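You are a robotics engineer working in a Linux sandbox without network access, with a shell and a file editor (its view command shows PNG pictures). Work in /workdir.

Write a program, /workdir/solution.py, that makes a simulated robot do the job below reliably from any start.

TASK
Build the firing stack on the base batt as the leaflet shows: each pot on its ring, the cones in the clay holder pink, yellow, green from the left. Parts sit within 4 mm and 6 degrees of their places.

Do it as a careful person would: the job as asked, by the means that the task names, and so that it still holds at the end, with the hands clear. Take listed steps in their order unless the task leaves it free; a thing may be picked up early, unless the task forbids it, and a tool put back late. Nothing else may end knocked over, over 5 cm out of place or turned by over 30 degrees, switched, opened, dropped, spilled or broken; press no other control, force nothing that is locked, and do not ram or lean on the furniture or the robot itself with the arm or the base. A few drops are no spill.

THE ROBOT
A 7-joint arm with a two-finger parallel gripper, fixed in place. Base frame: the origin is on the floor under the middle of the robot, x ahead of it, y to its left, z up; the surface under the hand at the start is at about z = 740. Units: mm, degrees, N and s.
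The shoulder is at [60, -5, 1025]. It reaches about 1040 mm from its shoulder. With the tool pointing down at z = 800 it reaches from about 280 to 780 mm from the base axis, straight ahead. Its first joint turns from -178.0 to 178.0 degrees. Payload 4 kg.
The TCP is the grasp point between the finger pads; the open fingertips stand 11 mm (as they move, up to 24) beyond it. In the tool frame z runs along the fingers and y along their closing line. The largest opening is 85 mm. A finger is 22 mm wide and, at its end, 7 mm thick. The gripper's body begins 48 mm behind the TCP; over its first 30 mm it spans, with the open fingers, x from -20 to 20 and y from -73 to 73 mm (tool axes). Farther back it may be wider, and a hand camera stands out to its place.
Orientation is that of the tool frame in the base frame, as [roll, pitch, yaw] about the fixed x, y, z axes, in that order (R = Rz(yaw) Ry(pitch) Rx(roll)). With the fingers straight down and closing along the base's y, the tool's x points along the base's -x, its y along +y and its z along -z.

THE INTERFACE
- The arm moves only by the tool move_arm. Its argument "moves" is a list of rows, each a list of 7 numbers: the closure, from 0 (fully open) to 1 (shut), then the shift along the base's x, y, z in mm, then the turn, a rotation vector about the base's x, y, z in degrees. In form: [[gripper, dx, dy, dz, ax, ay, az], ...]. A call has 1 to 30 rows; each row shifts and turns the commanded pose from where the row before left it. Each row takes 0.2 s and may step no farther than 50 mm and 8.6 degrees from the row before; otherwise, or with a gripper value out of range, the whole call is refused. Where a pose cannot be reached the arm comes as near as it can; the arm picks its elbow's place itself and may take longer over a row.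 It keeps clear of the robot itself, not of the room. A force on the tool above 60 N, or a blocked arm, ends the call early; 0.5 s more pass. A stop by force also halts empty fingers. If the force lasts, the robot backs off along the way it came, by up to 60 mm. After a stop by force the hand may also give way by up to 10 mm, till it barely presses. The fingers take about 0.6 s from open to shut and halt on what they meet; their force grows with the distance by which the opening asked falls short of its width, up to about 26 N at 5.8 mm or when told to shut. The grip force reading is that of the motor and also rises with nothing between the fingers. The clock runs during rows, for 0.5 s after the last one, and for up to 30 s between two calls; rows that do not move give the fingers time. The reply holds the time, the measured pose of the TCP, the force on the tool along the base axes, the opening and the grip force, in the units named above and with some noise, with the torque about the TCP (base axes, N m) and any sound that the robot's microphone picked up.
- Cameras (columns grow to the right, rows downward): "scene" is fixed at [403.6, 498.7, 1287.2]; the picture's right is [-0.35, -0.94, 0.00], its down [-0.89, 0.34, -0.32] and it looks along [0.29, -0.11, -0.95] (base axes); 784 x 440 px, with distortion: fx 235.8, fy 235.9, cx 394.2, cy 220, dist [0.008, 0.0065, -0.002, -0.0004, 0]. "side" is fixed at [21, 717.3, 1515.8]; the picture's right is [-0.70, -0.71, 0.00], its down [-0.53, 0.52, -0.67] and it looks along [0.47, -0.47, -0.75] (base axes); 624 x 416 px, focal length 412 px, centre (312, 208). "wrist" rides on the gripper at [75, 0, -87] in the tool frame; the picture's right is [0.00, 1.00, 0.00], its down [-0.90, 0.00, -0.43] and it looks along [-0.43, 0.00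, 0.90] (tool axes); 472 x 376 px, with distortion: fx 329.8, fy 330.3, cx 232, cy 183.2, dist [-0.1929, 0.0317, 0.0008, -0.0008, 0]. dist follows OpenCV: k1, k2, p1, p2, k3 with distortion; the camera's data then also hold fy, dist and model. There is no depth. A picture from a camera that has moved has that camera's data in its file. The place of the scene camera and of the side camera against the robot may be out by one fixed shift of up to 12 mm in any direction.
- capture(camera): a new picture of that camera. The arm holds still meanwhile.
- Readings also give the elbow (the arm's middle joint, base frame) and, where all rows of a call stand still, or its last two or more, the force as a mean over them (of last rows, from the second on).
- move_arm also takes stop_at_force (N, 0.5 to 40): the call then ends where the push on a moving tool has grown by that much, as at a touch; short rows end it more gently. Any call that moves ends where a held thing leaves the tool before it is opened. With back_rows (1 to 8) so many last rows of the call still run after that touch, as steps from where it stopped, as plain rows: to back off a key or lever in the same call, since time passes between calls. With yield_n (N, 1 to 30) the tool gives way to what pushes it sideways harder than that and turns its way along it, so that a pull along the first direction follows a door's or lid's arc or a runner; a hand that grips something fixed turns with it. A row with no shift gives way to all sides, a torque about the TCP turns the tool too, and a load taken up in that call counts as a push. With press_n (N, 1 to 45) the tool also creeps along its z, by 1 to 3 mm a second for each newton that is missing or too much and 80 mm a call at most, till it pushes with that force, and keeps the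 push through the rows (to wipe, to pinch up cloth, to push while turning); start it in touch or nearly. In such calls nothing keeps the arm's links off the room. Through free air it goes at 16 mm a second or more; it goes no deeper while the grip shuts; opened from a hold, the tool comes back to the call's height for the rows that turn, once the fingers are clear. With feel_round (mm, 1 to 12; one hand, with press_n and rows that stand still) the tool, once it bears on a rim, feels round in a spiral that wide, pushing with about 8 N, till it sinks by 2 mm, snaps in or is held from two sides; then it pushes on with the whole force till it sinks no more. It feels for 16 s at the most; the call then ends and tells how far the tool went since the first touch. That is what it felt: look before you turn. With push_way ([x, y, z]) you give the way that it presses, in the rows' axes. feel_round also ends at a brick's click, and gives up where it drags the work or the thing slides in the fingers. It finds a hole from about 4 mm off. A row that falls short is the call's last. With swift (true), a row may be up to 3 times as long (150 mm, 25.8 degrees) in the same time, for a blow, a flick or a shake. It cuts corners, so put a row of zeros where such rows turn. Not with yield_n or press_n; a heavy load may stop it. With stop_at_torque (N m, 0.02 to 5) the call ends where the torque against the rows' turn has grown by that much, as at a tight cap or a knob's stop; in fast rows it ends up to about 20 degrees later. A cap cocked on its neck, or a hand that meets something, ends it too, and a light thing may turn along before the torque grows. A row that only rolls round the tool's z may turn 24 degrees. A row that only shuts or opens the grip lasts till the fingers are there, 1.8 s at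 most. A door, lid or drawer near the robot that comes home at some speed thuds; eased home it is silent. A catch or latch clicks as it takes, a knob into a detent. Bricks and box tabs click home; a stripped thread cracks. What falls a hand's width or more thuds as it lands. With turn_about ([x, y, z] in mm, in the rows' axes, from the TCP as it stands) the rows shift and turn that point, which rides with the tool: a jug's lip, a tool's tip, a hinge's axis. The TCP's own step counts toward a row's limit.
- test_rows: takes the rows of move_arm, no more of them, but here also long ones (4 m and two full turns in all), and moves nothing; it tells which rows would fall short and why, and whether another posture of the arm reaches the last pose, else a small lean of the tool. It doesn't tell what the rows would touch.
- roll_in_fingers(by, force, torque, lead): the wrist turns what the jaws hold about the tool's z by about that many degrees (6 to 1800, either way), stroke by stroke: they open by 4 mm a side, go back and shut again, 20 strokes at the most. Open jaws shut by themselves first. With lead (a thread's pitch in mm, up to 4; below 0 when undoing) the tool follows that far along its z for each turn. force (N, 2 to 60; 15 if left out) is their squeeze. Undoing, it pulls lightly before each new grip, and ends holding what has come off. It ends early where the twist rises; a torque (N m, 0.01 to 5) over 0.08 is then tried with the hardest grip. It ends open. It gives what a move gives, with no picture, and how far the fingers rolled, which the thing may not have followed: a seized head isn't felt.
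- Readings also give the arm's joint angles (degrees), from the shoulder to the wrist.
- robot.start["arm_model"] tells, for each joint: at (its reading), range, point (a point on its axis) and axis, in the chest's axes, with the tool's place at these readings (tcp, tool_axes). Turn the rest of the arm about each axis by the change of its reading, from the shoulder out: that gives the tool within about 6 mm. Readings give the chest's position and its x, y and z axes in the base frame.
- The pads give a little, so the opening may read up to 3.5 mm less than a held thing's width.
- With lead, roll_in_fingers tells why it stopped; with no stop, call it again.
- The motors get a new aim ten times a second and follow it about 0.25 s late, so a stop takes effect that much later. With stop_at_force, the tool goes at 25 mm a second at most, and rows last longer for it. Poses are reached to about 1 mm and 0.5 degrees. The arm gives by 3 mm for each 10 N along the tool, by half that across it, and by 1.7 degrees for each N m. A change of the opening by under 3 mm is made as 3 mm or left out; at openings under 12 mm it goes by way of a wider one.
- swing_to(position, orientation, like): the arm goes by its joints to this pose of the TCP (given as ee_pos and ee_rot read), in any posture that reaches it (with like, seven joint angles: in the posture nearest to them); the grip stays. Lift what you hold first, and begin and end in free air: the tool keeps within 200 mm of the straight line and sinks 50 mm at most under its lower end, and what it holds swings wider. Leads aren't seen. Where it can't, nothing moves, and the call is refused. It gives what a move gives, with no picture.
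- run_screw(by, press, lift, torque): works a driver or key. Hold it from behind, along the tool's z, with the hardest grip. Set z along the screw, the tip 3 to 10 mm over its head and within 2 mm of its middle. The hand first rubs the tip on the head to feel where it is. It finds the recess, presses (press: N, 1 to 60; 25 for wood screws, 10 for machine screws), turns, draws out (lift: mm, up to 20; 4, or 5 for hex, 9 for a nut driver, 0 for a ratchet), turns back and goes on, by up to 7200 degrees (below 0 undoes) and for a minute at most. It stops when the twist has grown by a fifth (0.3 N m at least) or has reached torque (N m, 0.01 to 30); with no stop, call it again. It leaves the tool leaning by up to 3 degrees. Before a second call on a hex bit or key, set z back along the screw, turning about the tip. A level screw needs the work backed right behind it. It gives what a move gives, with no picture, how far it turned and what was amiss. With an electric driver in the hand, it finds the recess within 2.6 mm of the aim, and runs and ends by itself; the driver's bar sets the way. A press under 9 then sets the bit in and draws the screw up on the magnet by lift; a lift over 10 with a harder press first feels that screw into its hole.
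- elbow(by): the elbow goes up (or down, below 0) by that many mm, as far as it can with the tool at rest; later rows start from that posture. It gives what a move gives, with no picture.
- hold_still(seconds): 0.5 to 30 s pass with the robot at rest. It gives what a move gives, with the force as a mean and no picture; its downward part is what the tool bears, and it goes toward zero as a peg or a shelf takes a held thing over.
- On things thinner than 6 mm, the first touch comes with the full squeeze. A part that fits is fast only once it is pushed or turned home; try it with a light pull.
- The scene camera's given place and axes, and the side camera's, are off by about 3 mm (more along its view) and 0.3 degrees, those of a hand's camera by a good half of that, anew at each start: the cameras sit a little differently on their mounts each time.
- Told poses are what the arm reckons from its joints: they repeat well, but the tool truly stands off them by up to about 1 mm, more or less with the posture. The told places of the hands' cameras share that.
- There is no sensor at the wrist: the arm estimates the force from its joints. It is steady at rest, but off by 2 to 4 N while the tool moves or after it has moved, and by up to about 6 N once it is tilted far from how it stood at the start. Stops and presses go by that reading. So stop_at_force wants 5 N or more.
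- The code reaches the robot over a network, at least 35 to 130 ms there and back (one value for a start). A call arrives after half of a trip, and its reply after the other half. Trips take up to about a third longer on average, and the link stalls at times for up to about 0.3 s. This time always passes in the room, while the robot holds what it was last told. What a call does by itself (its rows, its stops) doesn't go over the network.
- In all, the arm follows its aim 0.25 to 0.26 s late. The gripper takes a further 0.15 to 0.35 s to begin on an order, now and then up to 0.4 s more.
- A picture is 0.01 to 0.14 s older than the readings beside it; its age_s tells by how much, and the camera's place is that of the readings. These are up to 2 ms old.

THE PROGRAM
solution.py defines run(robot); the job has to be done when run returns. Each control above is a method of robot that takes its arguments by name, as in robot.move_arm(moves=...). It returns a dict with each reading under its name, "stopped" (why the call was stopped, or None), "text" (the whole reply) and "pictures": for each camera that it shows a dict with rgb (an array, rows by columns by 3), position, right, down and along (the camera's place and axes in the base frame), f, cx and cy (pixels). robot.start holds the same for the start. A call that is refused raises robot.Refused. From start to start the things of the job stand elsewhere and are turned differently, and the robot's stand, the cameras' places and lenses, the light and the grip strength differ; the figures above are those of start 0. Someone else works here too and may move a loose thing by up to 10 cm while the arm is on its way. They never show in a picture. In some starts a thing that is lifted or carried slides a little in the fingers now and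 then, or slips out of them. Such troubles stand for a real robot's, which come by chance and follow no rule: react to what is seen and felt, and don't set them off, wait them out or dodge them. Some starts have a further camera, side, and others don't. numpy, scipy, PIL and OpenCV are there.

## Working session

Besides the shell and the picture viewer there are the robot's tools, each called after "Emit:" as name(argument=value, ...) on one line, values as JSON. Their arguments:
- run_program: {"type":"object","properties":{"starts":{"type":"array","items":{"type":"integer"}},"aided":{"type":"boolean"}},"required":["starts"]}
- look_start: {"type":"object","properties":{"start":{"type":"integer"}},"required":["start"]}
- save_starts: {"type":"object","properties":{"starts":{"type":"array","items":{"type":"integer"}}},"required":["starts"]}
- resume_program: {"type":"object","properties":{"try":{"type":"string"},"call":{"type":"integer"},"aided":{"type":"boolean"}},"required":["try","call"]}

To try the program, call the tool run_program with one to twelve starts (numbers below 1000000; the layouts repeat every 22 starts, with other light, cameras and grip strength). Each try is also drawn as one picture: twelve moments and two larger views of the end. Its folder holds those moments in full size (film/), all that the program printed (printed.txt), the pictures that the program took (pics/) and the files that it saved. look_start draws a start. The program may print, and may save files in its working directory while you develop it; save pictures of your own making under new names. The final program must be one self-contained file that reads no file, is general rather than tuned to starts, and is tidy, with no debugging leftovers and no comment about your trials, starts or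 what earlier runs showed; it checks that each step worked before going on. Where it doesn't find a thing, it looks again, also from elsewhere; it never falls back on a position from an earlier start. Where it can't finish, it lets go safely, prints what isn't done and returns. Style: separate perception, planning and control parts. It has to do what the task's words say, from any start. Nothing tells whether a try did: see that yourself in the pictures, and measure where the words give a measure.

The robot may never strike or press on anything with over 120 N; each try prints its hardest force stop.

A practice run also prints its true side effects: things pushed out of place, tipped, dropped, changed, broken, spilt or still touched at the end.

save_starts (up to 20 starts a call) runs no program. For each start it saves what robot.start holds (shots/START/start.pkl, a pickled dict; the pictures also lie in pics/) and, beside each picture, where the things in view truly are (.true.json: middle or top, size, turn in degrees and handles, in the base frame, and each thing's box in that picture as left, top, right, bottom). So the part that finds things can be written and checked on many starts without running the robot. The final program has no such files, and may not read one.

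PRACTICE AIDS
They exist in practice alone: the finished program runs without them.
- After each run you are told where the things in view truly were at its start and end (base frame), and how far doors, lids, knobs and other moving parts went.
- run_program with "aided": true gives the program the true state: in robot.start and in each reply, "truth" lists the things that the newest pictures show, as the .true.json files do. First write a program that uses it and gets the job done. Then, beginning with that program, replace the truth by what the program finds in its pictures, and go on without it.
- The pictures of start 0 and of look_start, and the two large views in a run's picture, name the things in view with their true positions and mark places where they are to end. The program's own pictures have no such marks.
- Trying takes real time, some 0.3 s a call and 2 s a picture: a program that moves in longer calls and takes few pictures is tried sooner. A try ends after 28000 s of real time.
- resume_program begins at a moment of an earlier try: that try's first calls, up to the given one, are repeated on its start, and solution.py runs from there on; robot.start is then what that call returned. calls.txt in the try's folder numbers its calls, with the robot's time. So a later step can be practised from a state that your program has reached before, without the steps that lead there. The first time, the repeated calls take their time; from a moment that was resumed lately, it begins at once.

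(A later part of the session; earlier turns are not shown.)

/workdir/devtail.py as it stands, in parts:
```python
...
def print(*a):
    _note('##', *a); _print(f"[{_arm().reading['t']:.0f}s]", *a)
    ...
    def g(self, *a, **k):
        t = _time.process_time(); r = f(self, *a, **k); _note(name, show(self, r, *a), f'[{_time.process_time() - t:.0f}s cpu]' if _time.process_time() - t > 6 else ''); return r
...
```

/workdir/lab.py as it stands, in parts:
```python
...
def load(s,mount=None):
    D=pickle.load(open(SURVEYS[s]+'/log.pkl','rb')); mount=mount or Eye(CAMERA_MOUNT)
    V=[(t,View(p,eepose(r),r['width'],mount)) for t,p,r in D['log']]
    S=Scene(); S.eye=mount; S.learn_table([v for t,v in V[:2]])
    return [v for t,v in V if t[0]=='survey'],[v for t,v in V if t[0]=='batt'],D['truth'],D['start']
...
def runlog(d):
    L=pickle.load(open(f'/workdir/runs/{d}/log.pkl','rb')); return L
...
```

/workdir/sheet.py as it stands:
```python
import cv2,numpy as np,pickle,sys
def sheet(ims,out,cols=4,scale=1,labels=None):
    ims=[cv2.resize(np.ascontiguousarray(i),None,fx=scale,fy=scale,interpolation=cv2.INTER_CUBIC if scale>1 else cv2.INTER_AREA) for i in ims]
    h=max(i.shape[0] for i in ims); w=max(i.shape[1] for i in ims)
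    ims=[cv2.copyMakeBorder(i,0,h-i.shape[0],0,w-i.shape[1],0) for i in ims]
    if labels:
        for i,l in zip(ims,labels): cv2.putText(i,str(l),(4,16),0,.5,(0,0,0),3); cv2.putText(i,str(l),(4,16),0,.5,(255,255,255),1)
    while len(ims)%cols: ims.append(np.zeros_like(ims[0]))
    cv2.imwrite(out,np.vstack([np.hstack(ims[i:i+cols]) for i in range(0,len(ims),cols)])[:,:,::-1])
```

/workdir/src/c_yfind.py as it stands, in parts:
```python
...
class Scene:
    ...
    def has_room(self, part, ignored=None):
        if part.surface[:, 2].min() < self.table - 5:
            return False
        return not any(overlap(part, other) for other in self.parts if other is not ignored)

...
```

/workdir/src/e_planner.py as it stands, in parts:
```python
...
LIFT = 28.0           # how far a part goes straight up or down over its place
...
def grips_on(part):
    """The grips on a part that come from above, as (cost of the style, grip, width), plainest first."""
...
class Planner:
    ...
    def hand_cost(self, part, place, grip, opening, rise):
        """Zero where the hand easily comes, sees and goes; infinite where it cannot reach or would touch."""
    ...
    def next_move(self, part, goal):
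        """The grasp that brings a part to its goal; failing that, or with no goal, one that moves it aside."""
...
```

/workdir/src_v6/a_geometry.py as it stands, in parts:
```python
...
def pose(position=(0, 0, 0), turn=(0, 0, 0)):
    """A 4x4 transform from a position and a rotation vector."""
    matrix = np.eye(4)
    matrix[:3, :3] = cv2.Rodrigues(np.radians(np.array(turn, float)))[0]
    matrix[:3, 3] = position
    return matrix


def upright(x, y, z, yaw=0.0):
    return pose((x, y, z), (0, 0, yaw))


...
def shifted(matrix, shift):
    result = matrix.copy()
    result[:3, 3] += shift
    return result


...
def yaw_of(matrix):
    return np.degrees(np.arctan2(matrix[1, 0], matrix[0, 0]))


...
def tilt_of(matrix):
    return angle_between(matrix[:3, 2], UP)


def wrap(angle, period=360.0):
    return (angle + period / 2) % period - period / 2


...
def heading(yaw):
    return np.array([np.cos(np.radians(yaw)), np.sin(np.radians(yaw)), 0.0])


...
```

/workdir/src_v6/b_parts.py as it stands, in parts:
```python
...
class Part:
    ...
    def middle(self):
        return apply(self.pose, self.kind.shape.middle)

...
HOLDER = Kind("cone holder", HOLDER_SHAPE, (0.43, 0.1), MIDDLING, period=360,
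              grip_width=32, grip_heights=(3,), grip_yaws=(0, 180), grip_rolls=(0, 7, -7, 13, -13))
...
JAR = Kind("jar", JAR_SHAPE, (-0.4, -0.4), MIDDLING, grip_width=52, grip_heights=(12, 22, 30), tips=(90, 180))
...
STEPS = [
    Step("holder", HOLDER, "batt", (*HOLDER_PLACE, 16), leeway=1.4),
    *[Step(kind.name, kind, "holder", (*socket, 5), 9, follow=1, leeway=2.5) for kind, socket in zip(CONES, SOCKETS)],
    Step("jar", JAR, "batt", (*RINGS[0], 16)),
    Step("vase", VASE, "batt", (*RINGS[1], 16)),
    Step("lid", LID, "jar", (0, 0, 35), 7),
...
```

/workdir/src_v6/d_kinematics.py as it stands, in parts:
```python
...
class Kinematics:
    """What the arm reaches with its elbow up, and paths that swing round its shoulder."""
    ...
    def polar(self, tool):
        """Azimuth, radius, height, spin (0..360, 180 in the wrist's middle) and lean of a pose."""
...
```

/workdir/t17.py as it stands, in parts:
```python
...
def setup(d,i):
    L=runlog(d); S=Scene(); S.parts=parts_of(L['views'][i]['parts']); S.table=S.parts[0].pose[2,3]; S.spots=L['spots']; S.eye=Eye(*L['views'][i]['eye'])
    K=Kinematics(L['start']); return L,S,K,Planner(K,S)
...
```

```bash
cd /workdir && cat > t61.py <<'E'
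from t17 import *
L,S,K,P=setup('038_start4415',49); S.spots=np.array(S.spots); r=np.random.default_rng(0)
batt=S.parts[0].pose
az=np.degrees(np.arctan2(154-K.shoulder[1],970-K.shoulder[0]))
for st in STEPS:
    if st.name not in ('holder','pink cone','jar','vase','lid','left tall prop','dish','cup','bowl','left short prop'): continue
    keep=list(S.parts); out=[]
    for rad in (880,910,935,960):
        res=''
        for yaw in ((0,45,90,135) if st.kind.period else (0,)):
            S.parts=[p for p in keep if p.kind is not JAR and p.kind is not st.kind]
            p=Part(st.kind,upright(*(K.shoulder+rad*heading(az))[:2],S.table,yaw)); S.parts.append(p)
            t=time.time(); g=P.next_move(p,batt@pose(st.on_batt)); res+=(f"{'S' if g.stopover else 'D'}{g.cost:.0f}/{180-tilt_of(g.grip):.0f}" if g else '-')+f"({time.time()-t:.0f}s) "
        out.append(f'{rad}: {res}')
    S.parts=keep; print(st.name,' | '.join(out))
E
OMP_NUM_THREADS=1 python3 t61.py
```

```text
holder 880: D11/32(0s) D11/42(0s) -(0s) -(0s)  | 910: D11/42(0s) D13/42(0s) -(0s) -(0s)  | 935: D11/42(0s) S17/44(31s) -(0s) -(0s)  | 960: S12/52(6s) S21/53(32s) -(0s) -(0s) 
pink cone 880: D7/42(0s) D8/32(0s) D6/32(0s) D8/42(0s)  | 910: D8/42(0s) S4/42(5s) D7/42(0s) D10/52(0s)  | 935: D9/52(0s) S5/42(5s) D10/52(0s) S7/52(5s)  | 960: -(0s) S7/52(6s) D10/52(0s) -(0s) 
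jar 880: D3/32(0s)  | 910: D4/42(0s)  | 935: D6/42(1s)  | 960: D6/52(1s) 
vase 880: D3/32(0s)  | 910: D4/42(0s)  | 935: D6/52(0s)  | 960: D7/52(0s) 
lid 880: D2/32(0s)  | 910: D3/42(0s)  | 935: D4/42(0s)  | 960: D6/52(0s) 
left tall prop 880: D3/32(0s)  | 910: D4/42(0s)  | 935: D6/52(0s)  | 960: D6/52(0s) 
dish 880: D3/32(0s)  | 910: D4/42(0s)  | 935: D4/42(0s)  | 960: D6/52(0s) 
cup 880: D2/32(0s)  | 910: D4/42(0s)  | 935: D5/42(1s)  | 960: D6/52(1s) 
bowl 880: D2/32(0s)  | 910: D3/42(0s)  | 935: D5/42(0s)  | 960: D6/52(0s) 
left short prop 880: D2/32(0s)  | 910: D3/42(0s)  | 935: D4/42(0s)  | 960: D6/52(0s) 
```

```bash
cd /workdir && cat > t62.py <<'E'
from t17 import *
from multiprocessing import Pool
def job(d):
    L=runlog(d); i=next((i for i,e in enumerate(L['views']) if len(e['parts'])>15),None)
    if i is None: return None
    L,S,K,P=setup(d,i); S.spots=np.vstack([S.spots]+[p.middle[:2] for p in S.parts]); r=np.random.default_rng(0)
    h=next(p for p in S.parts if p.kind is HOLDER); T=h.pose; out=[]
    az=K.polar(T)[0]
    for dist,a in ((50,0),(100,0),(100,40),(100,-40)):
        h.pose=shifted(T,dist*heading(az+a))
        g=any(P.hand_cost(h,h.pose,grip,43,LIFT)<np.inf for _,grip,w in grips_on(h)) if S.has_room(h,h) else None
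        out.append('.' if g is None else 'y' if g else 'N')
    return d,round(K.polar(T)[1]),round(wrap(yaw_of(T)-az,180)),''.join(out)
D={}
for f in sorted(glob.glob('runs/03[2-8]_start*/log.pkl')): D[int(f.split('/')[1].split('start')[1])%22]=f.split('/')[1]
for k,r in zip(sorted(D),Pool(2).map(job,[D[k] for k in sorted(D)])): print(k,r)
E
OMP_NUM_THREADS=1 python3 t62.py; cat > t63.py <<'E'
from lab import *
n=0
for f in sorted(glob.glob('runs/03[2-8]_start*/log.pkl')):
    L=pickle.load(open(f,'rb')); n+=1; T0={t['id'] if 'id' in t else (t['name'],i):t for i,t in enumerate(L['start'].get('truth',[]))}
    notes=open(f[:-7]+'notes.txt').read().split('\n'); K=Kinematics(L['start'])
    first=next((e for e in L['views'] if len(e['parts'])>15),None)
    if first is None: continue
    slipped=False
    for j,l in enumerate(notes):
        if 'slipped' in l or 'DROP' in l or 'go home' in l or 'sit right' in l: break
        if ' find_again True' in l:
            name=l.split('True ')[1].split(' (')[0]; p=np.array(l.split('(')[1].split(')')[0].split(),float)
            c=min([P[:3,3] for nme,P in first['parts'] if nme==name],key=lambda q:np.linalg.norm(q-p))
            print(f.split('/')[1],l.split()[0],name,'moved',round(np.linalg.norm(c-p)),'radius',round(np.linalg.norm((c-K.shoulder)[:2])),round(np.linalg.norm((p-K.shoulder)[:2])))
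print(n)
E
python3 t63.py
```

```text
0 ('038_start66000', 552, 80, 'N.yN')
1 ('035_start1101', 659, 78, 'yyyy')
2 ('038_start66002', 769, 0, 'yyyy')
3 ('037_start3303', 546, 85, 'yyNy')
4 ('038_start4404', 667, 55, 'yyy.')
5 ('035_start1105', 712, -70, 'yyyy')
6 ('038_start4406', 606, -88, 'yyyy')
7 ('038_start66007', 597, 5, 'yyyy')
8 ('038_start4408', 665, -78, 'yyyy')
9 ('035_start1109', 719, -75, 'yyyy')
10 ('035_start1110', 661, -68, 'yyyy')
11 ('036_start1111', 617, 83, 'yyNy')
12 ('038_start55012', 593, -21, 'yy.y')
13 ('036_start1113', 621, 78, 'yyNy')
14 ('036_start1114', 686, 83, 'yyyy')
15 ('038_start4415', 587, 68, 'NN.y')
16 ('038_start770016', 675, 64, 'yyyy')
17 ('038_start55017', 644, -1, 'yyyy')
18 ('036_start1118', 619, 31, 'yyy.')
19 ('036_start1119', 615, 75, 'yyy.')
032_start2203 241.4 lid moved 84 radius 492 506
035_start1111 212.2 jar moved 98 radius 495 426
036_start1112 448.6 cup moved 2 radius 287 289
036_start1112 533.9 bowl moved 76 radius 422 359
036_start1115 97.6 cone holder moved 30 radius 584 613
036_start1119 91.9 cone holder moved 65 radius 615 678
038_start4408 423.9 bowl moved 60 radius 390 348
038_start4415 202.7 jar moved 171 radius 843 678
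038_start4415 681.9 jar moved 121 radius 843 753
038_start4415 872.3 jar moved 120 radius 843 751
038_start4415 1068.1 jar moved 116 radius 843 752
038_start55000 92.5 cone holder moved 96 radius 552 607
038_start770016 235.4 vase moved 72 radius 399 437
58
```

```bash
cd /workdir; ls; cat build.sh; wc -l src/*.py devtail.py solution.py
```

```text
a.txt
b.txt
build.sh
core0.py
dev.py
devtail.py
ed.py
ev.py
ev2.py
ev3.py
ev4.sh
exp1.py
faults.py
faults2.py
faults3.py
faults4.py
geo.py
lab.py
light.pkl
main_explore.py
main_survey.py
p_flat.pkl
pics
runs
sheet.py
shots
sights.pkl
solution.py
src
src_v1
src_v2
src_v3
src_v4
src_v5
src_v6
start0
state.py
t1.py
t10.py
t11.py
t12.py
t13.py
t14.py
t15.py
t16.py
t17.py
t18.py
t19.py
t2.py
t20.py
t21.py
t22.py
t23.py
t24.py
t25.py
t26.py
t27.py
t28.py
t29.py
t3.py
t30.py
t31.py
t32.py
t33.py
t34.py
t35.py
t36.py
t37.py
t38.py
t39.py
t4.py
t40.py
t41.py
t42.py
t43.py
t44.py
t45.py
t46.py
t47.py
t48.py
t49.py
t5.py
t50.py
t51.py
t52.py
t53.py
t54.py
t55.py
t56.py
t57.py
t58.py
t59.py
t6.py
t60.py
t61.py
t62.py
t63.py
t7.py
t8.py
t9.py
tl.py
v
wreck.pkl
#!/bin/bash
cd /workdir; python3 - "$1" <<'PY'
import glob,sys
s='\n\n'.join(open(f).read().rstrip('\n')+'\n' for f in sorted(glob.glob('src/*.py')))
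if sys.argv[1]!='final': s+=open('devtail.py').read()
compile(s,'solution.py','exec'); open('solution.py','w').write(s); print(s.count('\n'),'lines')
PY
   244 src/a_geometry.py
    38 src/b_hand.py
   158 src/b_parts.py
    98 src/c_view.py
   160 src/c_xfit.py
   303 src/c_yfind.py
    70 src/d_kinematics.py
   270 src/e_planner.py
    95 src/f_arm.py
   528 src/g_builder.py
    93 devtail.py
  2074 solution.py
  4131 total
```

```bash
cd /workdir; cat src/a_geometry.py src/b_hand.py src/b_parts.py
```

```text
"""Builds the firing stack on the base batt, part by part, as the leaflet shows.

Every part has a small solid model. Perception fits these models to the hand camera's pictures,
planning picks grasps and paths that the arm reaches without touching anything, and control
carries each part over, feels it home and looks whether it sits right. Units: mm, degrees, N.
"""
import collections
import contextlib
import functools
import itertools
from dataclasses import dataclass, replace

import cv2
import numpy as np
from scipy.spatial.transform import Rotation

# ======================================================================================
# Geometry
# ======================================================================================

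UP = np.array([0.0, 0.0, 1.0])


def pose(position=(0, 0, 0), turn=(0, 0, 0)):
    """A 4x4 transform from a position and a rotation vector."""
    matrix = np.eye(4)
    matrix[:3, :3] = cv2.Rodrigues(np.radians(np.array(turn, float)))[0]
    matrix[:3, 3] = position
    return matrix


def upright(x, y, z, yaw=0.0):
    return pose((x, y, z), (0, 0, yaw))


def inverse(matrix):
    return np.linalg.inv(matrix)


def apply(matrix, points):
    return np.asarray(points, float) @ matrix[:3, :3].T + matrix[:3, 3]


def shifted(matrix, shift):
    result = matrix.copy()
    result[:3, 3] += shift
    return result


def turned(matrix, pivot, turn):
    return pose(pivot, turn) @ pose(-pivot) @ matrix


def turn_of(matrix):
    return Rotation.from_matrix(matrix[:3, :3]).as_rotvec(degrees=True)


def between(start, end, fraction):
    result = pose(turn=turn_of(end @ inverse(start)) * fraction) @ start
    result[:3, 3] = start[:3, 3] + (end[:3, 3] - start[:3, 3]) * fraction
    return result


def yaw_of(matrix):
    return np.degrees(np.arctan2(matrix[1, 0], matrix[0, 0]))


def angle_between(a, b):
    return np.degrees(np.arccos(np.clip(np.dot(a, b), -1, 1)))


def tilt_of(matrix):
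    return angle_between(matrix[:3, 2], UP)


def wrap(angle, period=360.0):
    return (angle + period / 2) % period - period / 2


def unit(vectors):
    return vectors / np.maximum(np.linalg.norm(vectors, axis=-1, keepdims=True), 1e-9)


def heading(yaw):
    return np.array([np.cos(np.radians(yaw)), np.sin(np.radians(yaw)), 0.0])


def rectangle(width, depth, chamfer=0.0):
    x, y, c = width / 2, depth / 2, chamfer
    if not c:
        return np.array([(x, -y), (x, y), (-x, y), (-x, -y)], float)
    return np.array([(x, c - y), (x, y - c), (x - c, y), (c - x, y),
                     (-x, y - c), (-x, c - y), (c - x, -y), (x - c, -y)], float)


TRIANGLE = np.array([heading(a)[:2] for a in (90, 210, 330)]) / np.sqrt(3)  # side 1, tip to +y


def edge_samples(points, tangents, first, second, painted=False):
    """Rows of: point, direction, the normals of the two faces that meet there, painted flag."""
    count = len(points)
    columns = [np.broadcast_to(c, (count, 3)) for c in (points, tangents, first, second)]
    return np.column_stack(columns + [np.full(count, float(painted))])


class Loft:
    """A convex outline (a unit circle if None) that is scaled along z by (z, scale) levels."""

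    def __init__(self, levels, outline=None, at=(0, 0), spacing=2.5):
        self.z, self.scale = np.array(levels, float).T
        self.outline, self.at, self.spacing = outline, np.array([*at, 0.0]), spacing
        self.slopes = np.diff(self.scale) / np.maximum(np.diff(self.z), 1e-6)
        if outline is not None:
            self.sides = np.roll(outline, -1, 0) - outline
            self.normals = unit(self.sides[:, ::-1] * (1, -1))
            self.offsets = (self.normals * outline).sum(1)

    def gap(self, points):
        """Roughly the distance of each point from the solid; below zero inside."""
        local = points - self.at
        z = local[..., 2]
        scale = np.interp(z, self.z, self.scale)
        if self.outline is None:
            side = np.hypot(local[..., 0], local[..., 1]) - scale
        else:
            side = (local[..., :2] @ self.normals.T - scale[..., None] * self.offsets).max(-1)
        end = np.maximum(self.z[0] - z, z - self.z[-1])
        return np.where((side > 0) & (end > 0), np.hypot(side, end), np.maximum(side, end))

    def ring(self, level):
        """Points round one level, their outward directions and their unscaled offsets."""
        scale = self.scale[level]
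        if self.outline is None:
            count = max(16, int(2 * np.pi * scale / self.spacing))
            outward = np.array([heading(a)[:2] for a in np.arange(count) * 360 / count])
            flat, offsets = outward * scale, np.ones(count)
        else:
            counts = np.round(np.linalg.norm(self.sides, axis=1) * scale / self.spacing).astype(int)
            side = np.repeat(np.arange(len(counts)), counts)
            along = np.concatenate([(np.arange(n) + 0.5) / max(n, 1) for n in counts])
            flat = (self.outline[side] + self.sides[side] * along[:, None]) * scale
            outward, offsets = self.normals[side], self.offsets[side]
        points = np.column_stack([flat, np.full(len(flat), self.z[level])]) + self.at
        return points, np.column_stack([outward, np.zeros(len(flat))]), offsets

    def wall(self, band, outward, offsets):
        """Normals of the wall between two levels, or of an end face."""
        if band < 0 or band >= len(self.slopes):
            return -UP if band < 0 else UP
        return unit(outward - np.multiply.outer(offsets, UP) * self.slopes[band])

    def heights(self, band):
        count = int(round((self.z[band + 1] - self.z[band]) / self.spacing))
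        return self.z[band] + (np.arange(count) + 0.5) / max(count, 1) * np.diff(self.z)[band]

    def edges(self):
        found = []
        for level in range(len(self.z)):
            points, outward, offsets = self.ring(level)
            found.append(edge_samples(points, np.cross(UP, outward), self.wall(level - 1, outward, offsets),
                                      self.wall(level, outward, offsets)))
        if self.outline is not None:
            normals = np.column_stack([self.normals, np.zeros(len(self.normals))])
            for band, corner in itertools.product(range(len(self.slopes)), range(len(normals))):
                walls = self.wall(band, normals, self.offsets)
                found.append(self.rib(band, self.outline[corner], walls[corner - 1], walls[corner]))
        return np.vstack(found)

    def rib(self, band, direction, first, second):
        z = self.heights(band)
        points = np.column_stack([np.outer(np.interp(z, self.z, self.scale), direction), z]) + self.at
        return edge_samples(points, unit(np.append(direction * self.slopes[band], 1.0)), first, second)

    def limbs(self, eye):
        """Where the line of sight grazes a round wall."""
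        found = [np.zeros((0, 13))]
        if self.outline is not None:
            return found[0]
        local = eye - self.at
        for band, slope in enumerate(self.slopes):
            cosine = (self.scale[band] + slope * (local[2] - self.z[band])) / (np.hypot(*local[:2]) + 1e-9)
            if abs(cosine) < 0.98:
                for sign in (1, -1):
                    outward = heading(np.degrees(np.arctan2(local[1], local[0]) + sign * np.arccos(cosine)))
                    normal, sight = self.wall(band, outward, 1.0), 0.2 * unit(local)
                    found.append(self.rib(band, outward[:2], normal + sight, normal - sight))
        return np.vstack(found)

    def mouth(self, painted=False):
        """The top rim, as the edge of a hollow or as a painted line."""
        points, outward, _ = self.ring(-1)
        return edge_samples(points, np.cross(UP, outward), UP, UP if painted else -outward, painted)


class Shape:
    """Solids less hollows, with painted lines; the origin is the middle of the underside."""

    def __init__(self, solids, hollows=(), lines=()):
        self.solids, self.hollows = solids, hollows
        self.fixed = np.vstack([s.edges() for s in solids] + [h.mouth() for h in hollows]
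                               + [line.mouth(painted=True) for line in lines])
        self.surface = np.vstack([s.edges()[:, :3] for s in solids])
        self.box = np.array([self.surface.min(0), self.surface.max(0)])
        self.height = self.box[1, 2]
        self.radius = np.linalg.norm(self.surface[:, :2], axis=1).max()
        self.middle = self.height / 2 * UP
        self.bound = np.hypot(self.radius, self.height / 2)

    def gap(self, points):
        gap = np.min([s.gap(points) for s in self.solids], axis=0)
        for hollow in self.hollows:
            depth = np.minimum(points[..., 2], (hollow.z[0] + hollow.z[-1]) / 2)
            gap = np.maximum(gap, -hollow.gap(np.concatenate([points[..., :2], depth[..., None]], -1)))
        return gap

    def core(self):
        """A few hundred points that fill the solid evenly."""
        points = np.random.default_rng(0).uniform(*self.box, (900, 3))
        return points[self.gap(points) < 0]

    def hides(self, points, eye):
        """Which of the points (in the shape's frame) this shape hides from the eye."""
        sight = unit(eye - points)
        bounds = (self.box[:, None] - points) / np.where(np.abs(sight) < 1e-9, 1e-9, sight)
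        enter, leave = np.maximum(bounds.min(0).max(1), 1.0), bounds.max(0).min(1)
        hidden = enter < leave
        if hidden.any():
            steps = np.linspace(enter[hidden], leave[hidden], int((leave - enter).max() / 2.5) + 3).T
            rays = points[hidden, None] + sight[hidden, None] * steps[..., None]
            hidden[hidden] = (self.gap(rays) < -0.3).any(1)
        return hidden

    def outline(self, eye):
        """The edge samples that show from the eye."""
        samples = np.vstack([self.fixed] + [s.limbs(eye) for s in self.solids])
        sight = unit(eye - samples[:, :3])
        first, second = ((samples[:, i:i + 3] * sight).sum(1) > 0 for i in (6, 9))
        sharp = (samples[:, 6:9] * samples[:, 9:12]).sum(1) < 0.6
        shows = (first != second) | (first & (sharp | (samples[:, 12] > 0)))
        shows &= np.abs((samples[:, 3:6] * sight).sum(1)) < 0.97
        samples = samples[shows]
        return samples[~self.hides(samples[:, :3], eye)]

# ======================================================================================
# Models: the hand
# ======================================================================================

FULL_OPENING = 85.0
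CAMERA_MOUNT = pose((75, 0, -87), (0, -25.5, 0)) @ pose(turn=(0, 0, 90))


def finger_reach(opening):
    """How far the fingertips stand beyond the TCP; they swing on 57 mm links."""
    return 24.5 - 57.15 + np.sqrt(57.15 ** 2 - ((opening - 12) / 2) ** 2)


def bar(start, end, half_thickness, half_width, spacing):
    """Surface points of a box that runs between two (y, z) places of the tool frame."""
    start, end = np.array([0, *start], float), np.array([0, *end], float)
    half_axes = np.array([(half_width, 0, 0), np.cross((half_thickness, 0, 0), unit(end - start)), (end - start) / 2])
    ticks = [np.linspace(-1, 1, int(np.ceil(2 * np.linalg.norm(axis) / spacing)) + 1) for axis in half_axes]
    grid = np.stack(np.meshgrid(*ticks), -1).reshape(-1, 3)
    return (start + end) / 2 + grid[np.abs(grid).max(1) == 1] @ half_axes


@functools.lru_cache(maxsize=None)
def finger_links(opening):
    """The convex pieces of both fingers as point clouds; the two pads come first."""
    y, z = opening / 2, finger_reach(opening)
    pieces = [bar((y + 3.6, z), (y + 3.6, z - 38), 3.6, 11, 4),
              bar((y + 8, z - 8), (y + 15, z - 48), 6, 8, 5),
              bar((y + 9, z - 43), (11, -86), 7, 19.5, 8),
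              bar((y + 2, z - 46), (y + 33, z - 51), 8, 13.5, 8),
              bar((y + 26, z - 48), (61, -96), 8, 13.5, 8)]
    return [piece * (1, side, 1) for piece in pieces for side in (1, -1)]


HAND_BODY = np.vstack([bar((0, -76), (0, -200), 42, 38, 14),
                       bar((0, -78), (0, -124), 17, 21, 10) + (80, 0, 0),
                       bar((0, -78), (0, -126), 20, 11, 10) - (49, 0, 0),
                       bar((0, -165), (0, -205), 45, 25, 15) + (66, 0, 0)])
# ======================================================================================
# Models: the parts and the leaflet's steps
# ======================================================================================

TABLE_HEIGHT = 740.0
PEGS = [(-83, -57), (83, -57), (0, 58)]
RINGS = [(-66.2, 24.2), (66.2, 24.2)]
HOLDER_PLACE = (0, -49.2)
SOCKETS = [(-30, -3.1), (0, -3.1), (30, -3.1)]


@dataclass(eq=False)
class Kind:
    """What a sort of part looks like and where it is gripped."""
    name: str
    shape: Shape
    tint: tuple               # log red over green and green over blue, against the table
    brightness: tuple         # range of log brightness, against the table
    period: int = 0           # the turn after which it looks the same; 0 for round things
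    raised: float = 0.0       # how high its stand holds it over the table
    grip_width: float = 0.0
    grip_heights: tuple = ()  # where the fingertips may be, best first
    grip_yaws: tuple = tuple(range(0, 360, 15))
    grip_rolls: tuple = (0,)  # sideways leans, for a part that cannot be gripped from just any side
    tips: tuple = ()          # the tilts in which it can lie once it has fallen over

    def resting(self, tilt):
        """Its pose when it rests on a level top with this tilt, with its middle over the origin."""
        tipped = pose(turn=(tilt, 0, 0)) @ pose(-self.shape.middle)
        return shifted(tipped, -apply(tipped, self.shape.surface)[:, 2].min() * UP)

    def twins(self, place):
        """The poses in which it fills the same place."""
        return [place @ upright(0, 0, 0, turn) for turn in range(0, 360, self.period or 15)]

    def nearest_twin(self, place, actual):
        turn = yaw_of(inverse(place) @ actual)
        return place @ upright(0, 0, 0, turn - wrap(turn, self.period) if self.period else turn)


@dataclass(eq=False)
class Part:
    kind: Kind
    pose: np.ndarray

    @property
    def middle(self):
        return apply(self.pose, self.kind.shape.middle)

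    @property
    def surface(self):
        return apply(self.pose, self.kind.shape.surface)

    @property
    def fallen(self):
        return bool(self.kind.tips) and tilt_of(self.pose) > 45

    def gap(self, points):
        return self.kind.shape.gap(apply(inverse(self.pose), points))


def agrees(kind, actual, place, shift, turn, height=4.0):
    """Whether a part's pose is within these limits of a place."""
    place = kind.nearest_twin(place, actual)
    offset = actual[:3, 3] - place[:3, 3]
    return (np.linalg.norm(offset[:2]) < shift and abs(offset[2]) < height
            and np.linalg.norm(turn_of(inverse(place) @ actual)) < turn)


def pot(levels, bore, floor=5):
    return Shape([Loft(levels)], [Loft([(floor, bore), (levels[-1][0], bore)])])


def prop(length):
    peg = Loft([(length, 6.5), (length + 14, 6.5), (length + 16, 4.7)], spacing=1.5)
    return Shape([Loft([(0, 13.5), (length, 13.5)], spacing=2), peg])


def slab(width, depth, height, at=(0, 0), chamfer=0.0, floor=0.0):
    return Loft([(floor, 1), (height, 1)], rectangle(width, depth, chamfer), at, spacing=3)


def rings(height):
    return [Loft([(0, 28), (height, 28)], at=at) for at in RINGS]


BATT_SHAPE = Shape([slab(200, 150, 16)] + [Loft([(16, 6), (22.5, 6), (24, 4.5)], at=at) for at in PEGS],
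                   lines=rings(17.2) + [slab(101, 37, 17.2, HOLDER_PLACE)])
SHELF_SHAPE = Shape([slab(200, 150, 8)], [Loft([(-1, 8.2), (8, 8.2)], at=at, spacing=1.5) for at in PEGS]
                    + [slab(24, 48, 8, (x, 0), chamfer=2, floor=-1) for x in (-22, 22)], rings(9.2))
STAND_SHAPE = Shape([slab(16, 120, 18, (x, 1)) for x in (-60, 60)] + [slab(104, 16, 18, (0, -47))])
HOLDER_SHAPE = Shape([slab(96, 32, 14)], [Loft([(5, 22.1), (14, 22.1)], TRIANGLE, at, 1.5) for at in SOCKETS])
RACK_SHAPE = Shape([slab(124, 44, 12)], [Loft([(-1, 12), (12, 12)], at=(x, 0)) for x in (-40, 0, 40)])
CONE_SHAPE = Shape([Loft([(0, 18.6), (9.6, 19.5), (58, 7.85)], TRIANGLE, spacing=1.5)])
DISH_SHAPE = Shape([Loft([(0, 26.5), (2, 28), (11, 28)])], [Loft([(5, 22), (9, 22)]), Loft([(9, 22), (11, 24)])])
LID_SHAPE = Shape([Loft([(0, 18.5), (2, 20), (7, 20)]), Loft([(7, 27), (10, 27)]),
                   Loft([(10, 7), (24, 9), (27, 7)], spacing=1.5)])
JAR_SHAPE = pot([(0, 22), (4.5, 26), (42, 26)], 22)
VASE_SHAPE = pot([(0, 18), (12.3, 25), (42, 25), (54.7, 13.5), (66, 15)], 10.9)
BOWL_SHAPE = pot([(0, 16), (6, 17.5), (14.4, 26), (36, 28)], 24.1, floor=8)
CUP_SHAPE = pot([(0, 17.6), (5, 21), (38.7, 23)], 18.9)

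DARK, MIDDLING, LIGHT = (-1.1, -0.2), (-1.0, 0.05), (-0.15, 0.6)
BATT = Kind("batt", BATT_SHAPE, (-0.05, -0.08), LIGHT, period=360)
RACK = Kind("cone rack", RACK_SHAPE, (0.13, 0.15), MIDDLING, period=180)
STAND = Kind("shelf stand", STAND_SHAPE, (0.13, 0.15), MIDDLING, period=360)
SHELF = Kind("shelf", SHELF_SHAPE, (-0.05, -0.08), LIGHT, period=360, raised=18,
             grip_width=20, grip_heights=(-3, 2.5), grip_yaws=(90, 270))
HOLDER = Kind("cone holder", HOLDER_SHAPE, (0.43, 0.1), MIDDLING, period=360,
              grip_width=32, grip_heights=(3,), grip_yaws=(0, 180), grip_rolls=(0, 7, -7, 13, -13))
CONES = [Kind(name + " cone", CONE_SHAPE, tint, MIDDLING, period=120,
              grip_width=17, grip_heights=(22, 30), grip_yaws=tuple(range(30, 360, 60)), tips=(94,))
         for name, tint in (("pink", (0.37, -0.25)), ("yellow", (0.06, 0.7)), ("green", (-0.53, 0.07)))]
JAR = Kind("jar", JAR_SHAPE, (-0.4, -0.4), MIDDLING, grip_width=52, grip_heights=(12, 22, 30), tips=(90, 180))
LID = Kind("lid", LID_SHAPE, (-0.54, -0.48), MIDDLING, grip_width=18, grip_heights=(13,))
VASE = Kind("vase", VASE_SHAPE, (-0.42, 0.02), MIDDLING, grip_width=50, grip_heights=(22, 30), tips=(90,))
BOWL = Kind("bowl", BOWL_SHAPE, (0.4, -0.02), MIDDLING, grip_width=56, grip_heights=(15, 22), tips=(85, 55, 180))
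CUP = Kind("cup", CUP_SHAPE, (0.06, 0.42), MIDDLING, grip_width=46, grip_heights=(12, 20, 28), tips=(87, 180))
DISH = Kind("dish", DISH_SHAPE, (-0.08, -0.15), LIGHT, grip_width=56, grip_heights=(3,))
TALL_PROP = Kind("tall prop", prop(78), (0.13, 0.05), DARK, grip_width=27, grip_heights=(50, 60), tips=(90,))
SHORT_PROP = Kind("short prop", prop(50), (-0.09, -0.17), DARK, grip_width=27, grip_heights=(24, 34), tips=(90,))

LOOSE_THINGS = [SHELF, SHELF, HOLDER, RACK, LID, JAR, VASE, BOWL, CUP, DISH,
                *[TALL_PROP] * 3, *[SHORT_PROP] * 3, *CONES]


@dataclass(eq=False)
class Step:
    """One part of the leaflet and its place in the frame of an earlier part."""
    name: str
    kind: Kind
    base: str
    place: tuple
    entry: float = 0.0   # how far it sinks onto a peg or into a socket
    follow: float = 0.5  # how much of its base's error it takes over
    leeway: float = 2.1  # how far off it may be set down at the first try

    @property
    def on_batt(self):
        """Its place in the batt's frame."""
        return sum((step.on_batt for step in STEPS if step.name == self.base), np.array(self.place, float))


CORNERS = ("left", "right", "back")
STEPS = [
    Step("holder", HOLDER, "batt", (*HOLDER_PLACE, 16), leeway=1.4),
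    *[Step(kind.name, kind, "holder", (*socket, 5), 9, follow=1, leeway=2.5) for kind, socket in zip(CONES, SOCKETS)],
    Step("jar", JAR, "batt", (*RINGS[0], 16)),
    Step("vase", VASE, "batt", (*RINGS[1], 16)),
    Step("lid", LID, "jar", (0, 0, 35), 7),
    *[Step(corner + " tall prop", TALL_PROP, "batt", (*peg, 16), 8) for corner, peg in zip(CORNERS, PEGS)],
    Step("lower shelf", SHELF, "batt", (0, 0, 94), 16),
    Step("dish", DISH, "lower shelf", (*RINGS[0], 8)),
    Step("cup", CUP, "lower shelf", (*RINGS[1], 8)),
    Step("bowl", BOWL, "dish", (0, 0, 5), 6),
    *[Step(corner + " short prop", SHORT_PROP, corner + " tall prop", (0, 0, 86), 8) for corner in CORNERS],
    Step("top shelf", SHELF, "batt", (0, 0, 152), 16),
]
```

```bash
cd /workdir; cat src/c_view.py src/c_xfit.py
```

```text
# ======================================================================================
# Perception: pictures
# ======================================================================================

PICTURE_SIZE = (560, 430)
PICTURE_MIDDLE = np.array(PICTURE_SIZE) / 2


def log_colours(rgb):
    """Brightness, red over green and green over blue, as logarithms."""
    mix = np.array([[1 / 3, 1 / 3, 1 / 3], [1, -1, 0], [0, 1, -1]], np.float32)
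    return cv2.transform(np.log(np.maximum(rgb, 0) + 4), mix)


def sample(image, pixels, method=cv2.INTER_LINEAR):
    return cv2.remap(image, pixels.astype(np.float32), None, method)


@dataclass
class Eye:
    """What is learnt about the hand camera: its place, focal length and colour cast."""
    mount: np.ndarray
    zoom: float = 1.0
    table_warmth: float = -np.inf


class View:
    """One picture of the hand camera, freed of lens distortion, and where it was taken."""

    def __init__(self, picture, tool, opening, eye):
        self.tool, self.eye, self.focal = tool, eye, picture["f"]
        told = np.array([[self.focal, 0, picture["cx"] - 0.5], [0, picture.get("fy", self.focal), picture["cy"] - 0.5],
                         [0, 0, 1]])
        distortion = np.array(picture.get("dist", np.zeros(5)), float)
        ideal = np.array([[self.focal, 0, PICTURE_MIDDLE[0]], [0, self.focal, PICTURE_MIDDLE[1]], [0, 0, 1]])
        source = cv2.initUndistortRectifyMap(told, distortion, None, ideal, PICTURE_SIZE, cv2.CV_32FC2)[0]
        smooth = cv2.GaussianBlur(picture["rgb"].astype(np.float32), (0, 0), 0.7)
        self.rgb = cv2.remap(smooth, source, None, cv2.INTER_CUBIC, borderMode=cv2.BORDER_REPLICATE)
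        self.free = ((source > 2) & (source < np.array(smooth.shape[1::-1]) - 3)).all(-1).astype(np.float32)
        for link in finger_links(round(opening)):
            hull = cv2.convexHull(self.pixels(apply(inverse(eye.mount), link)).round().astype(np.int32))
            cv2.fillConvexPoly(self.free, hull, 0)
            cv2.polylines(self.free, [hull], True, 0, 5)

    @property
    def camera(self):
        return self.tool @ self.eye.mount

    @property
    def lens(self):
        focal = self.focal * self.eye.zoom
        return np.array([[focal, 0, PICTURE_MIDDLE[0]], [0, focal, PICTURE_MIDDLE[1]], [0, 0, 1]])

    def pixels(self, points):
        """Where points of the camera's frame show."""
        return points[..., :2] / np.maximum(points[..., 2:], 1) * (self.focal * self.eye.zoom) + PICTURE_MIDDLE

    def project(self, points):
        return self.pixels(apply(inverse(self.camera), points))

    def shows(self, pixels):
        return sample(self.free, pixels.reshape(1, -1, 2), cv2.INTER_NEAREST).reshape(pixels.shape[:-1]) > 0

    def warmth(self):
        return cv2.blur(log_colours(self.rgb)[..., 1:].sum(-1), (5, 5)) * self.free

    @property
    def wood(self):
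        """Which pixels have the colour of the table."""
        return np.abs(self.warmth - self.eye.table_warmth) < 0.12

    def table_share(self, points):
        """How many of these points of the table's plane lie on the table."""
        return float(sample(self.wood.astype(np.float32), self.project(points)[None]).mean())

    def tones(self):
        """Log colours against those of the table, which takes out exposure and colour cast."""
        colours = log_colours(self.rgb)
        return colours - np.median(colours[self.wood if self.wood.any() else self.free > 0], axis=0)

    def slopes(self):
        """Products of the colour gradients, from which the contrast across any line follows."""
        smooth = cv2.GaussianBlur(self.rgb, (0, 0), 1.0)
        across, down = (cv2.Sobel(smooth, -1, *order, scale=0.25) for order in ((1, 0), (0, 1)))
        return np.dstack([(a * b).sum(-1) for a, b in ((across, across), (across, 2 * down), (down, down))])

    def likeness(self, kind):
        """How much each pixel has the colour of this kind of part, from 0 to 1."""
        brightness, first, second = cv2.split(self.tones)
        strength = np.hypot(*kind.tint)
        along = (first * kind.tint[0] + second * kind.tint[1]) / strength ** 2
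        across = (first * kind.tint[1] - second * kind.tint[0]) / strength / (0.045 + 0.15 * strength)
        low, high = kind.brightness
        return (np.interp(along, (0.25, 0.7, 1.6, 2.4), (0, 1, 1, 0)) * np.exp(-across ** 2 / 2)
                * np.interp(brightness, (low - 0.4, low, high, high + 0.15), (0, 1, 1, 0))).astype(np.float32)
# ======================================================================================
# Perception: fitting a model's edges to pictures
# ======================================================================================

class Trace:
    """The edges of a part that one view shows, with their places and normals in the picture."""

    def __init__(self, view, part, others=()):
        self.view, self.part = view, part
        eye = view.camera[:3, 3]
        samples = part.kind.shape.outline(apply(inverse(part.pose), eye))
        points = apply(part.pose, samples[:, :3])
        self.whole = len(samples)
        visible = view.shows(view.project(points)) if len(points) else np.zeros(0, bool)
        for other in others:
            if other is not part and visible.any():
                frame = inverse(other.pose)
                visible[visible] = ~other.kind.shape.hides(apply(frame, points[visible]), apply(frame, eye))
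        samples, points = samples[visible], points[visible]
        self.points, self.painted = samples[:, :3], samples[:, 12] > 0
        self.pixels = view.project(points)
        self.along = unit(view.project(points + 0.1 * samples[:, 3:6] @ part.pose[:3, :3].T) - self.pixels)
        self.normals = self.along[:, ::-1] * (1, -1)

    def __len__(self):
        return len(self.points)

    def contrasts(self, poses):
        """For each pose of the part, how much contrast lies across its edges in all."""
        pick = slice(None, None, len(self) // 200 + 1)
        frames = inverse(self.view.camera) @ poses
        pixels = self.view.pixels(self.points[pick] @ frames[:, :3, :3].transpose(0, 2, 1) + frames[:, None, :3, 3])
        u, v = self.normals[pick].T
        contrast = np.sqrt(np.abs((sample(self.view.slopes, pixels) * np.column_stack([u * u, u * v, v * v])).sum(-1)))
        return (contrast / (contrast + 20)).mean(1) * len(self)

    def match(self, reach):
        """Pairs each sample with the best edge of the picture within `reach` pixels across it."""
        offsets = np.arange(-reach - 2, reach + 2.01, 0.5)
        lines = self.pixels[:, None] + self.normals[:, None] * offsets[:, None]
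        profile = sum(sample(self.view.rgb, lines + self.along[:, None] * k, cv2.INTER_CUBIC) for k in (-1, 0, 1)) / 3
        grey = profile.mean(-1)
        step = np.linalg.norm(profile[:, 5:-3] - profile[:, 3:-5], axis=-1)
        line = np.maximum((grey[:, :-8] + grey[:, 8:]) / 2 - grey[:, 4:-4], 0)
        response = np.where(self.painted[:, None], line, step)
        before, here, after = response[:, :-2], response[:, 1:-1], response[:, 2:]
        peaks = here * ((here >= before) & (here > after))
        best = np.arange(len(self)), np.argmax(peaks * np.exp(-0.5 * (offsets[5:-5] / reach) ** 2), axis=1)
        bend = np.minimum(before[best] - 2 * here[best] + after[best], -1e-6)
        self.weights = np.clip((peaks[best] - 3) / 12, 0, 1)
        offset = offsets[5:-5][best[1]] + np.clip(0.25 * (before[best] - after[best]) / bend, -0.25, 0.25)
        self.targets = self.pixels + self.normals * offset[:, None]
        return self

    def tinted(self):
        """The share of the edges that have the part's colour on one side."""
        sides = self.pixels + self.normals * np.array([-3, -1.5, 1.5, 3])[:, None, None]
        return float(sample(self.view.likeness(self.part.kind), sides).max(0).mean())

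    def misfit(self, in_camera):
        return ((self.view.pixels(apply(in_camera, self.points)) - self.targets) * self.normals).sum(1)


def solve(misfit, weights, guess, spreads, reach):
    """One robust Gauss-Newton step for unknowns that are expected near zero, within their spreads."""
    errors = misfit(guess)
    slopes = np.column_stack([(misfit(guess + nudge) - errors) / 0.01 for nudge in np.eye(len(guess)) * 0.01])
    step, stiffness = np.zeros(len(guess)), 1 / spreads ** 2
    for tolerance in reach * np.array([1.0, 0.6, 0.4, 0.3, 0.3]):
        trust = weights / (1 + ((errors + slopes @ step) / tolerance) ** 2) ** 2
        normal = slopes.T @ (slopes * trust[:, None]) + np.diag(stiffness)
        step = -np.linalg.solve(normal, slopes.T @ (trust * errors) + stiffness * guess)
    return guess + step, errors + slopes @ step


def support_of(weights, errors):
    """The share of a model's edges that lie on edges of the pictures."""
    return float(np.mean(weights * np.exp(-errors ** 2)))


def moved(part_pose, middle, change):
    """The pose after a shift and a turn about the part's middle, both along the base's axes."""
    return shifted(turned(part_pose, middle, change[3:]), change[:3])


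def traces_of(part, views, others):
    return [trace for trace in (Trace(view, part, others) for view in views) if len(trace) > 10]


def refine(group, views, others, spreads, reaches=(3, 2, 1.5)):
    """Fits parts that move as one to the views. Returns the share of their edges that the views confirm."""
    origins, middle = {part: part.pose for part in group}, group[0].middle
    change, support = np.zeros(6), 0.0
    for reach in reaches:
        traces = [trace.match(reach) for part in group for trace in traces_of(part, views, others)]
        if not traces:
            return 0.0
        cameras = [inverse(trace.view.camera) for trace in traces]
        weights = np.concatenate([trace.weights for trace in traces])

        def misfit(x):
            motion = moved(np.eye(4), middle, x)
            return np.concatenate([trace.misfit(camera @ motion @ origins[trace.part])
                                   for trace, camera in zip(traces, cameras)])

        change, errors = solve(misfit, weights, change, np.array(spreads, float), reach)
        support = support_of(weights, errors)
        for part in group:
            part.pose = moved(origins[part], middle, change)
    return support


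def wide_reaches(shape):
    """Reaches that draw in a rough guess; a small part would lose its way with the widest."""
    return [reach for reach in (20, 16, 12, 8, 6, 4, 3, 2, 1.5) if reach < 2 + shape.bound / 6]


def slide_search(part, views, others, reach, turns=(0,), axes=np.eye(3)[:2]):
    """Moves the part to the shift (along two axes) and turn at which its edges meet most contrast."""
    distance = min(np.linalg.norm(view.camera[:3, 3] - part.middle) for view in views)
    ticks = np.linspace(-reach, reach, 2 * int(np.ceil(reach / (distance / 250))) + 1)
    shifts = np.stack(np.meshgrid(ticks, ticks), -1).reshape(-1, 2) @ axes
    best = (0.0, part.pose)
    for turn in turns:
        trial = Part(part.kind, turned(part.pose, part.middle, np.cross(*axes) * turn))
        traces = traces_of(trial, views, [other for other in others if other is not part])
        if traces:
            poses = np.repeat(trial.pose[None], len(shifts), 0)
            poses[:, :3, 3] += shifts
            scores = sum(trace.contrasts(poses) for trace in traces) / (sum(map(len, traces)) + 10)
            best = max(best, (scores.max(), poses[scores.argmax()]), key=lambda entry: entry[0])
    part.pose = best[1]


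def calibrate(plate, views, eye):
    """Fits a plate and the camera's true place and focal length to views from several sides. Returns the support."""
    origin = upright(*plate.pose[:2, 3], TABLE_HEIGHT + plate.kind.raised, yaw_of(plate.pose))
    middle = apply(origin, plate.kind.shape.middle)
    spreads = np.array([10, 10, 0.8, 0.05, 0.05, 10, 2, 2, 3, 0.3, 0.3, 0.3, 0.6] + [0.35, 0.35, 0.2] * len(views))
    change = np.zeros(len(spreads))

    def adopt(x):
        plate.pose = moved(origin, middle, x[:6])
        eye.mount, eye.zoom = CAMERA_MOUNT @ pose(x[6:9], x[9:12]), 1 + x[12] / 100

    def misfit(x):
        adopt(x)
        sway = dict(zip(views, x[13:].reshape(-1, 3)))
        return np.concatenate([trace.misfit(inverse(trace.view.camera) @ shifted(plate.pose, sway[trace.view]))
                               for trace in traces])

    adopt(change)
    for reach in wide_reaches(plate.kind.shape):
        traces = [trace.match(reach) for trace in traces_of(plate, views, ())]
        if not traces:
            return 0.0
        weights = np.concatenate([trace.weights for trace in traces])
        change, errors = solve(misfit, weights, change, spreads, reach)
        adopt(change)
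    return support_of(weights, errors)
```

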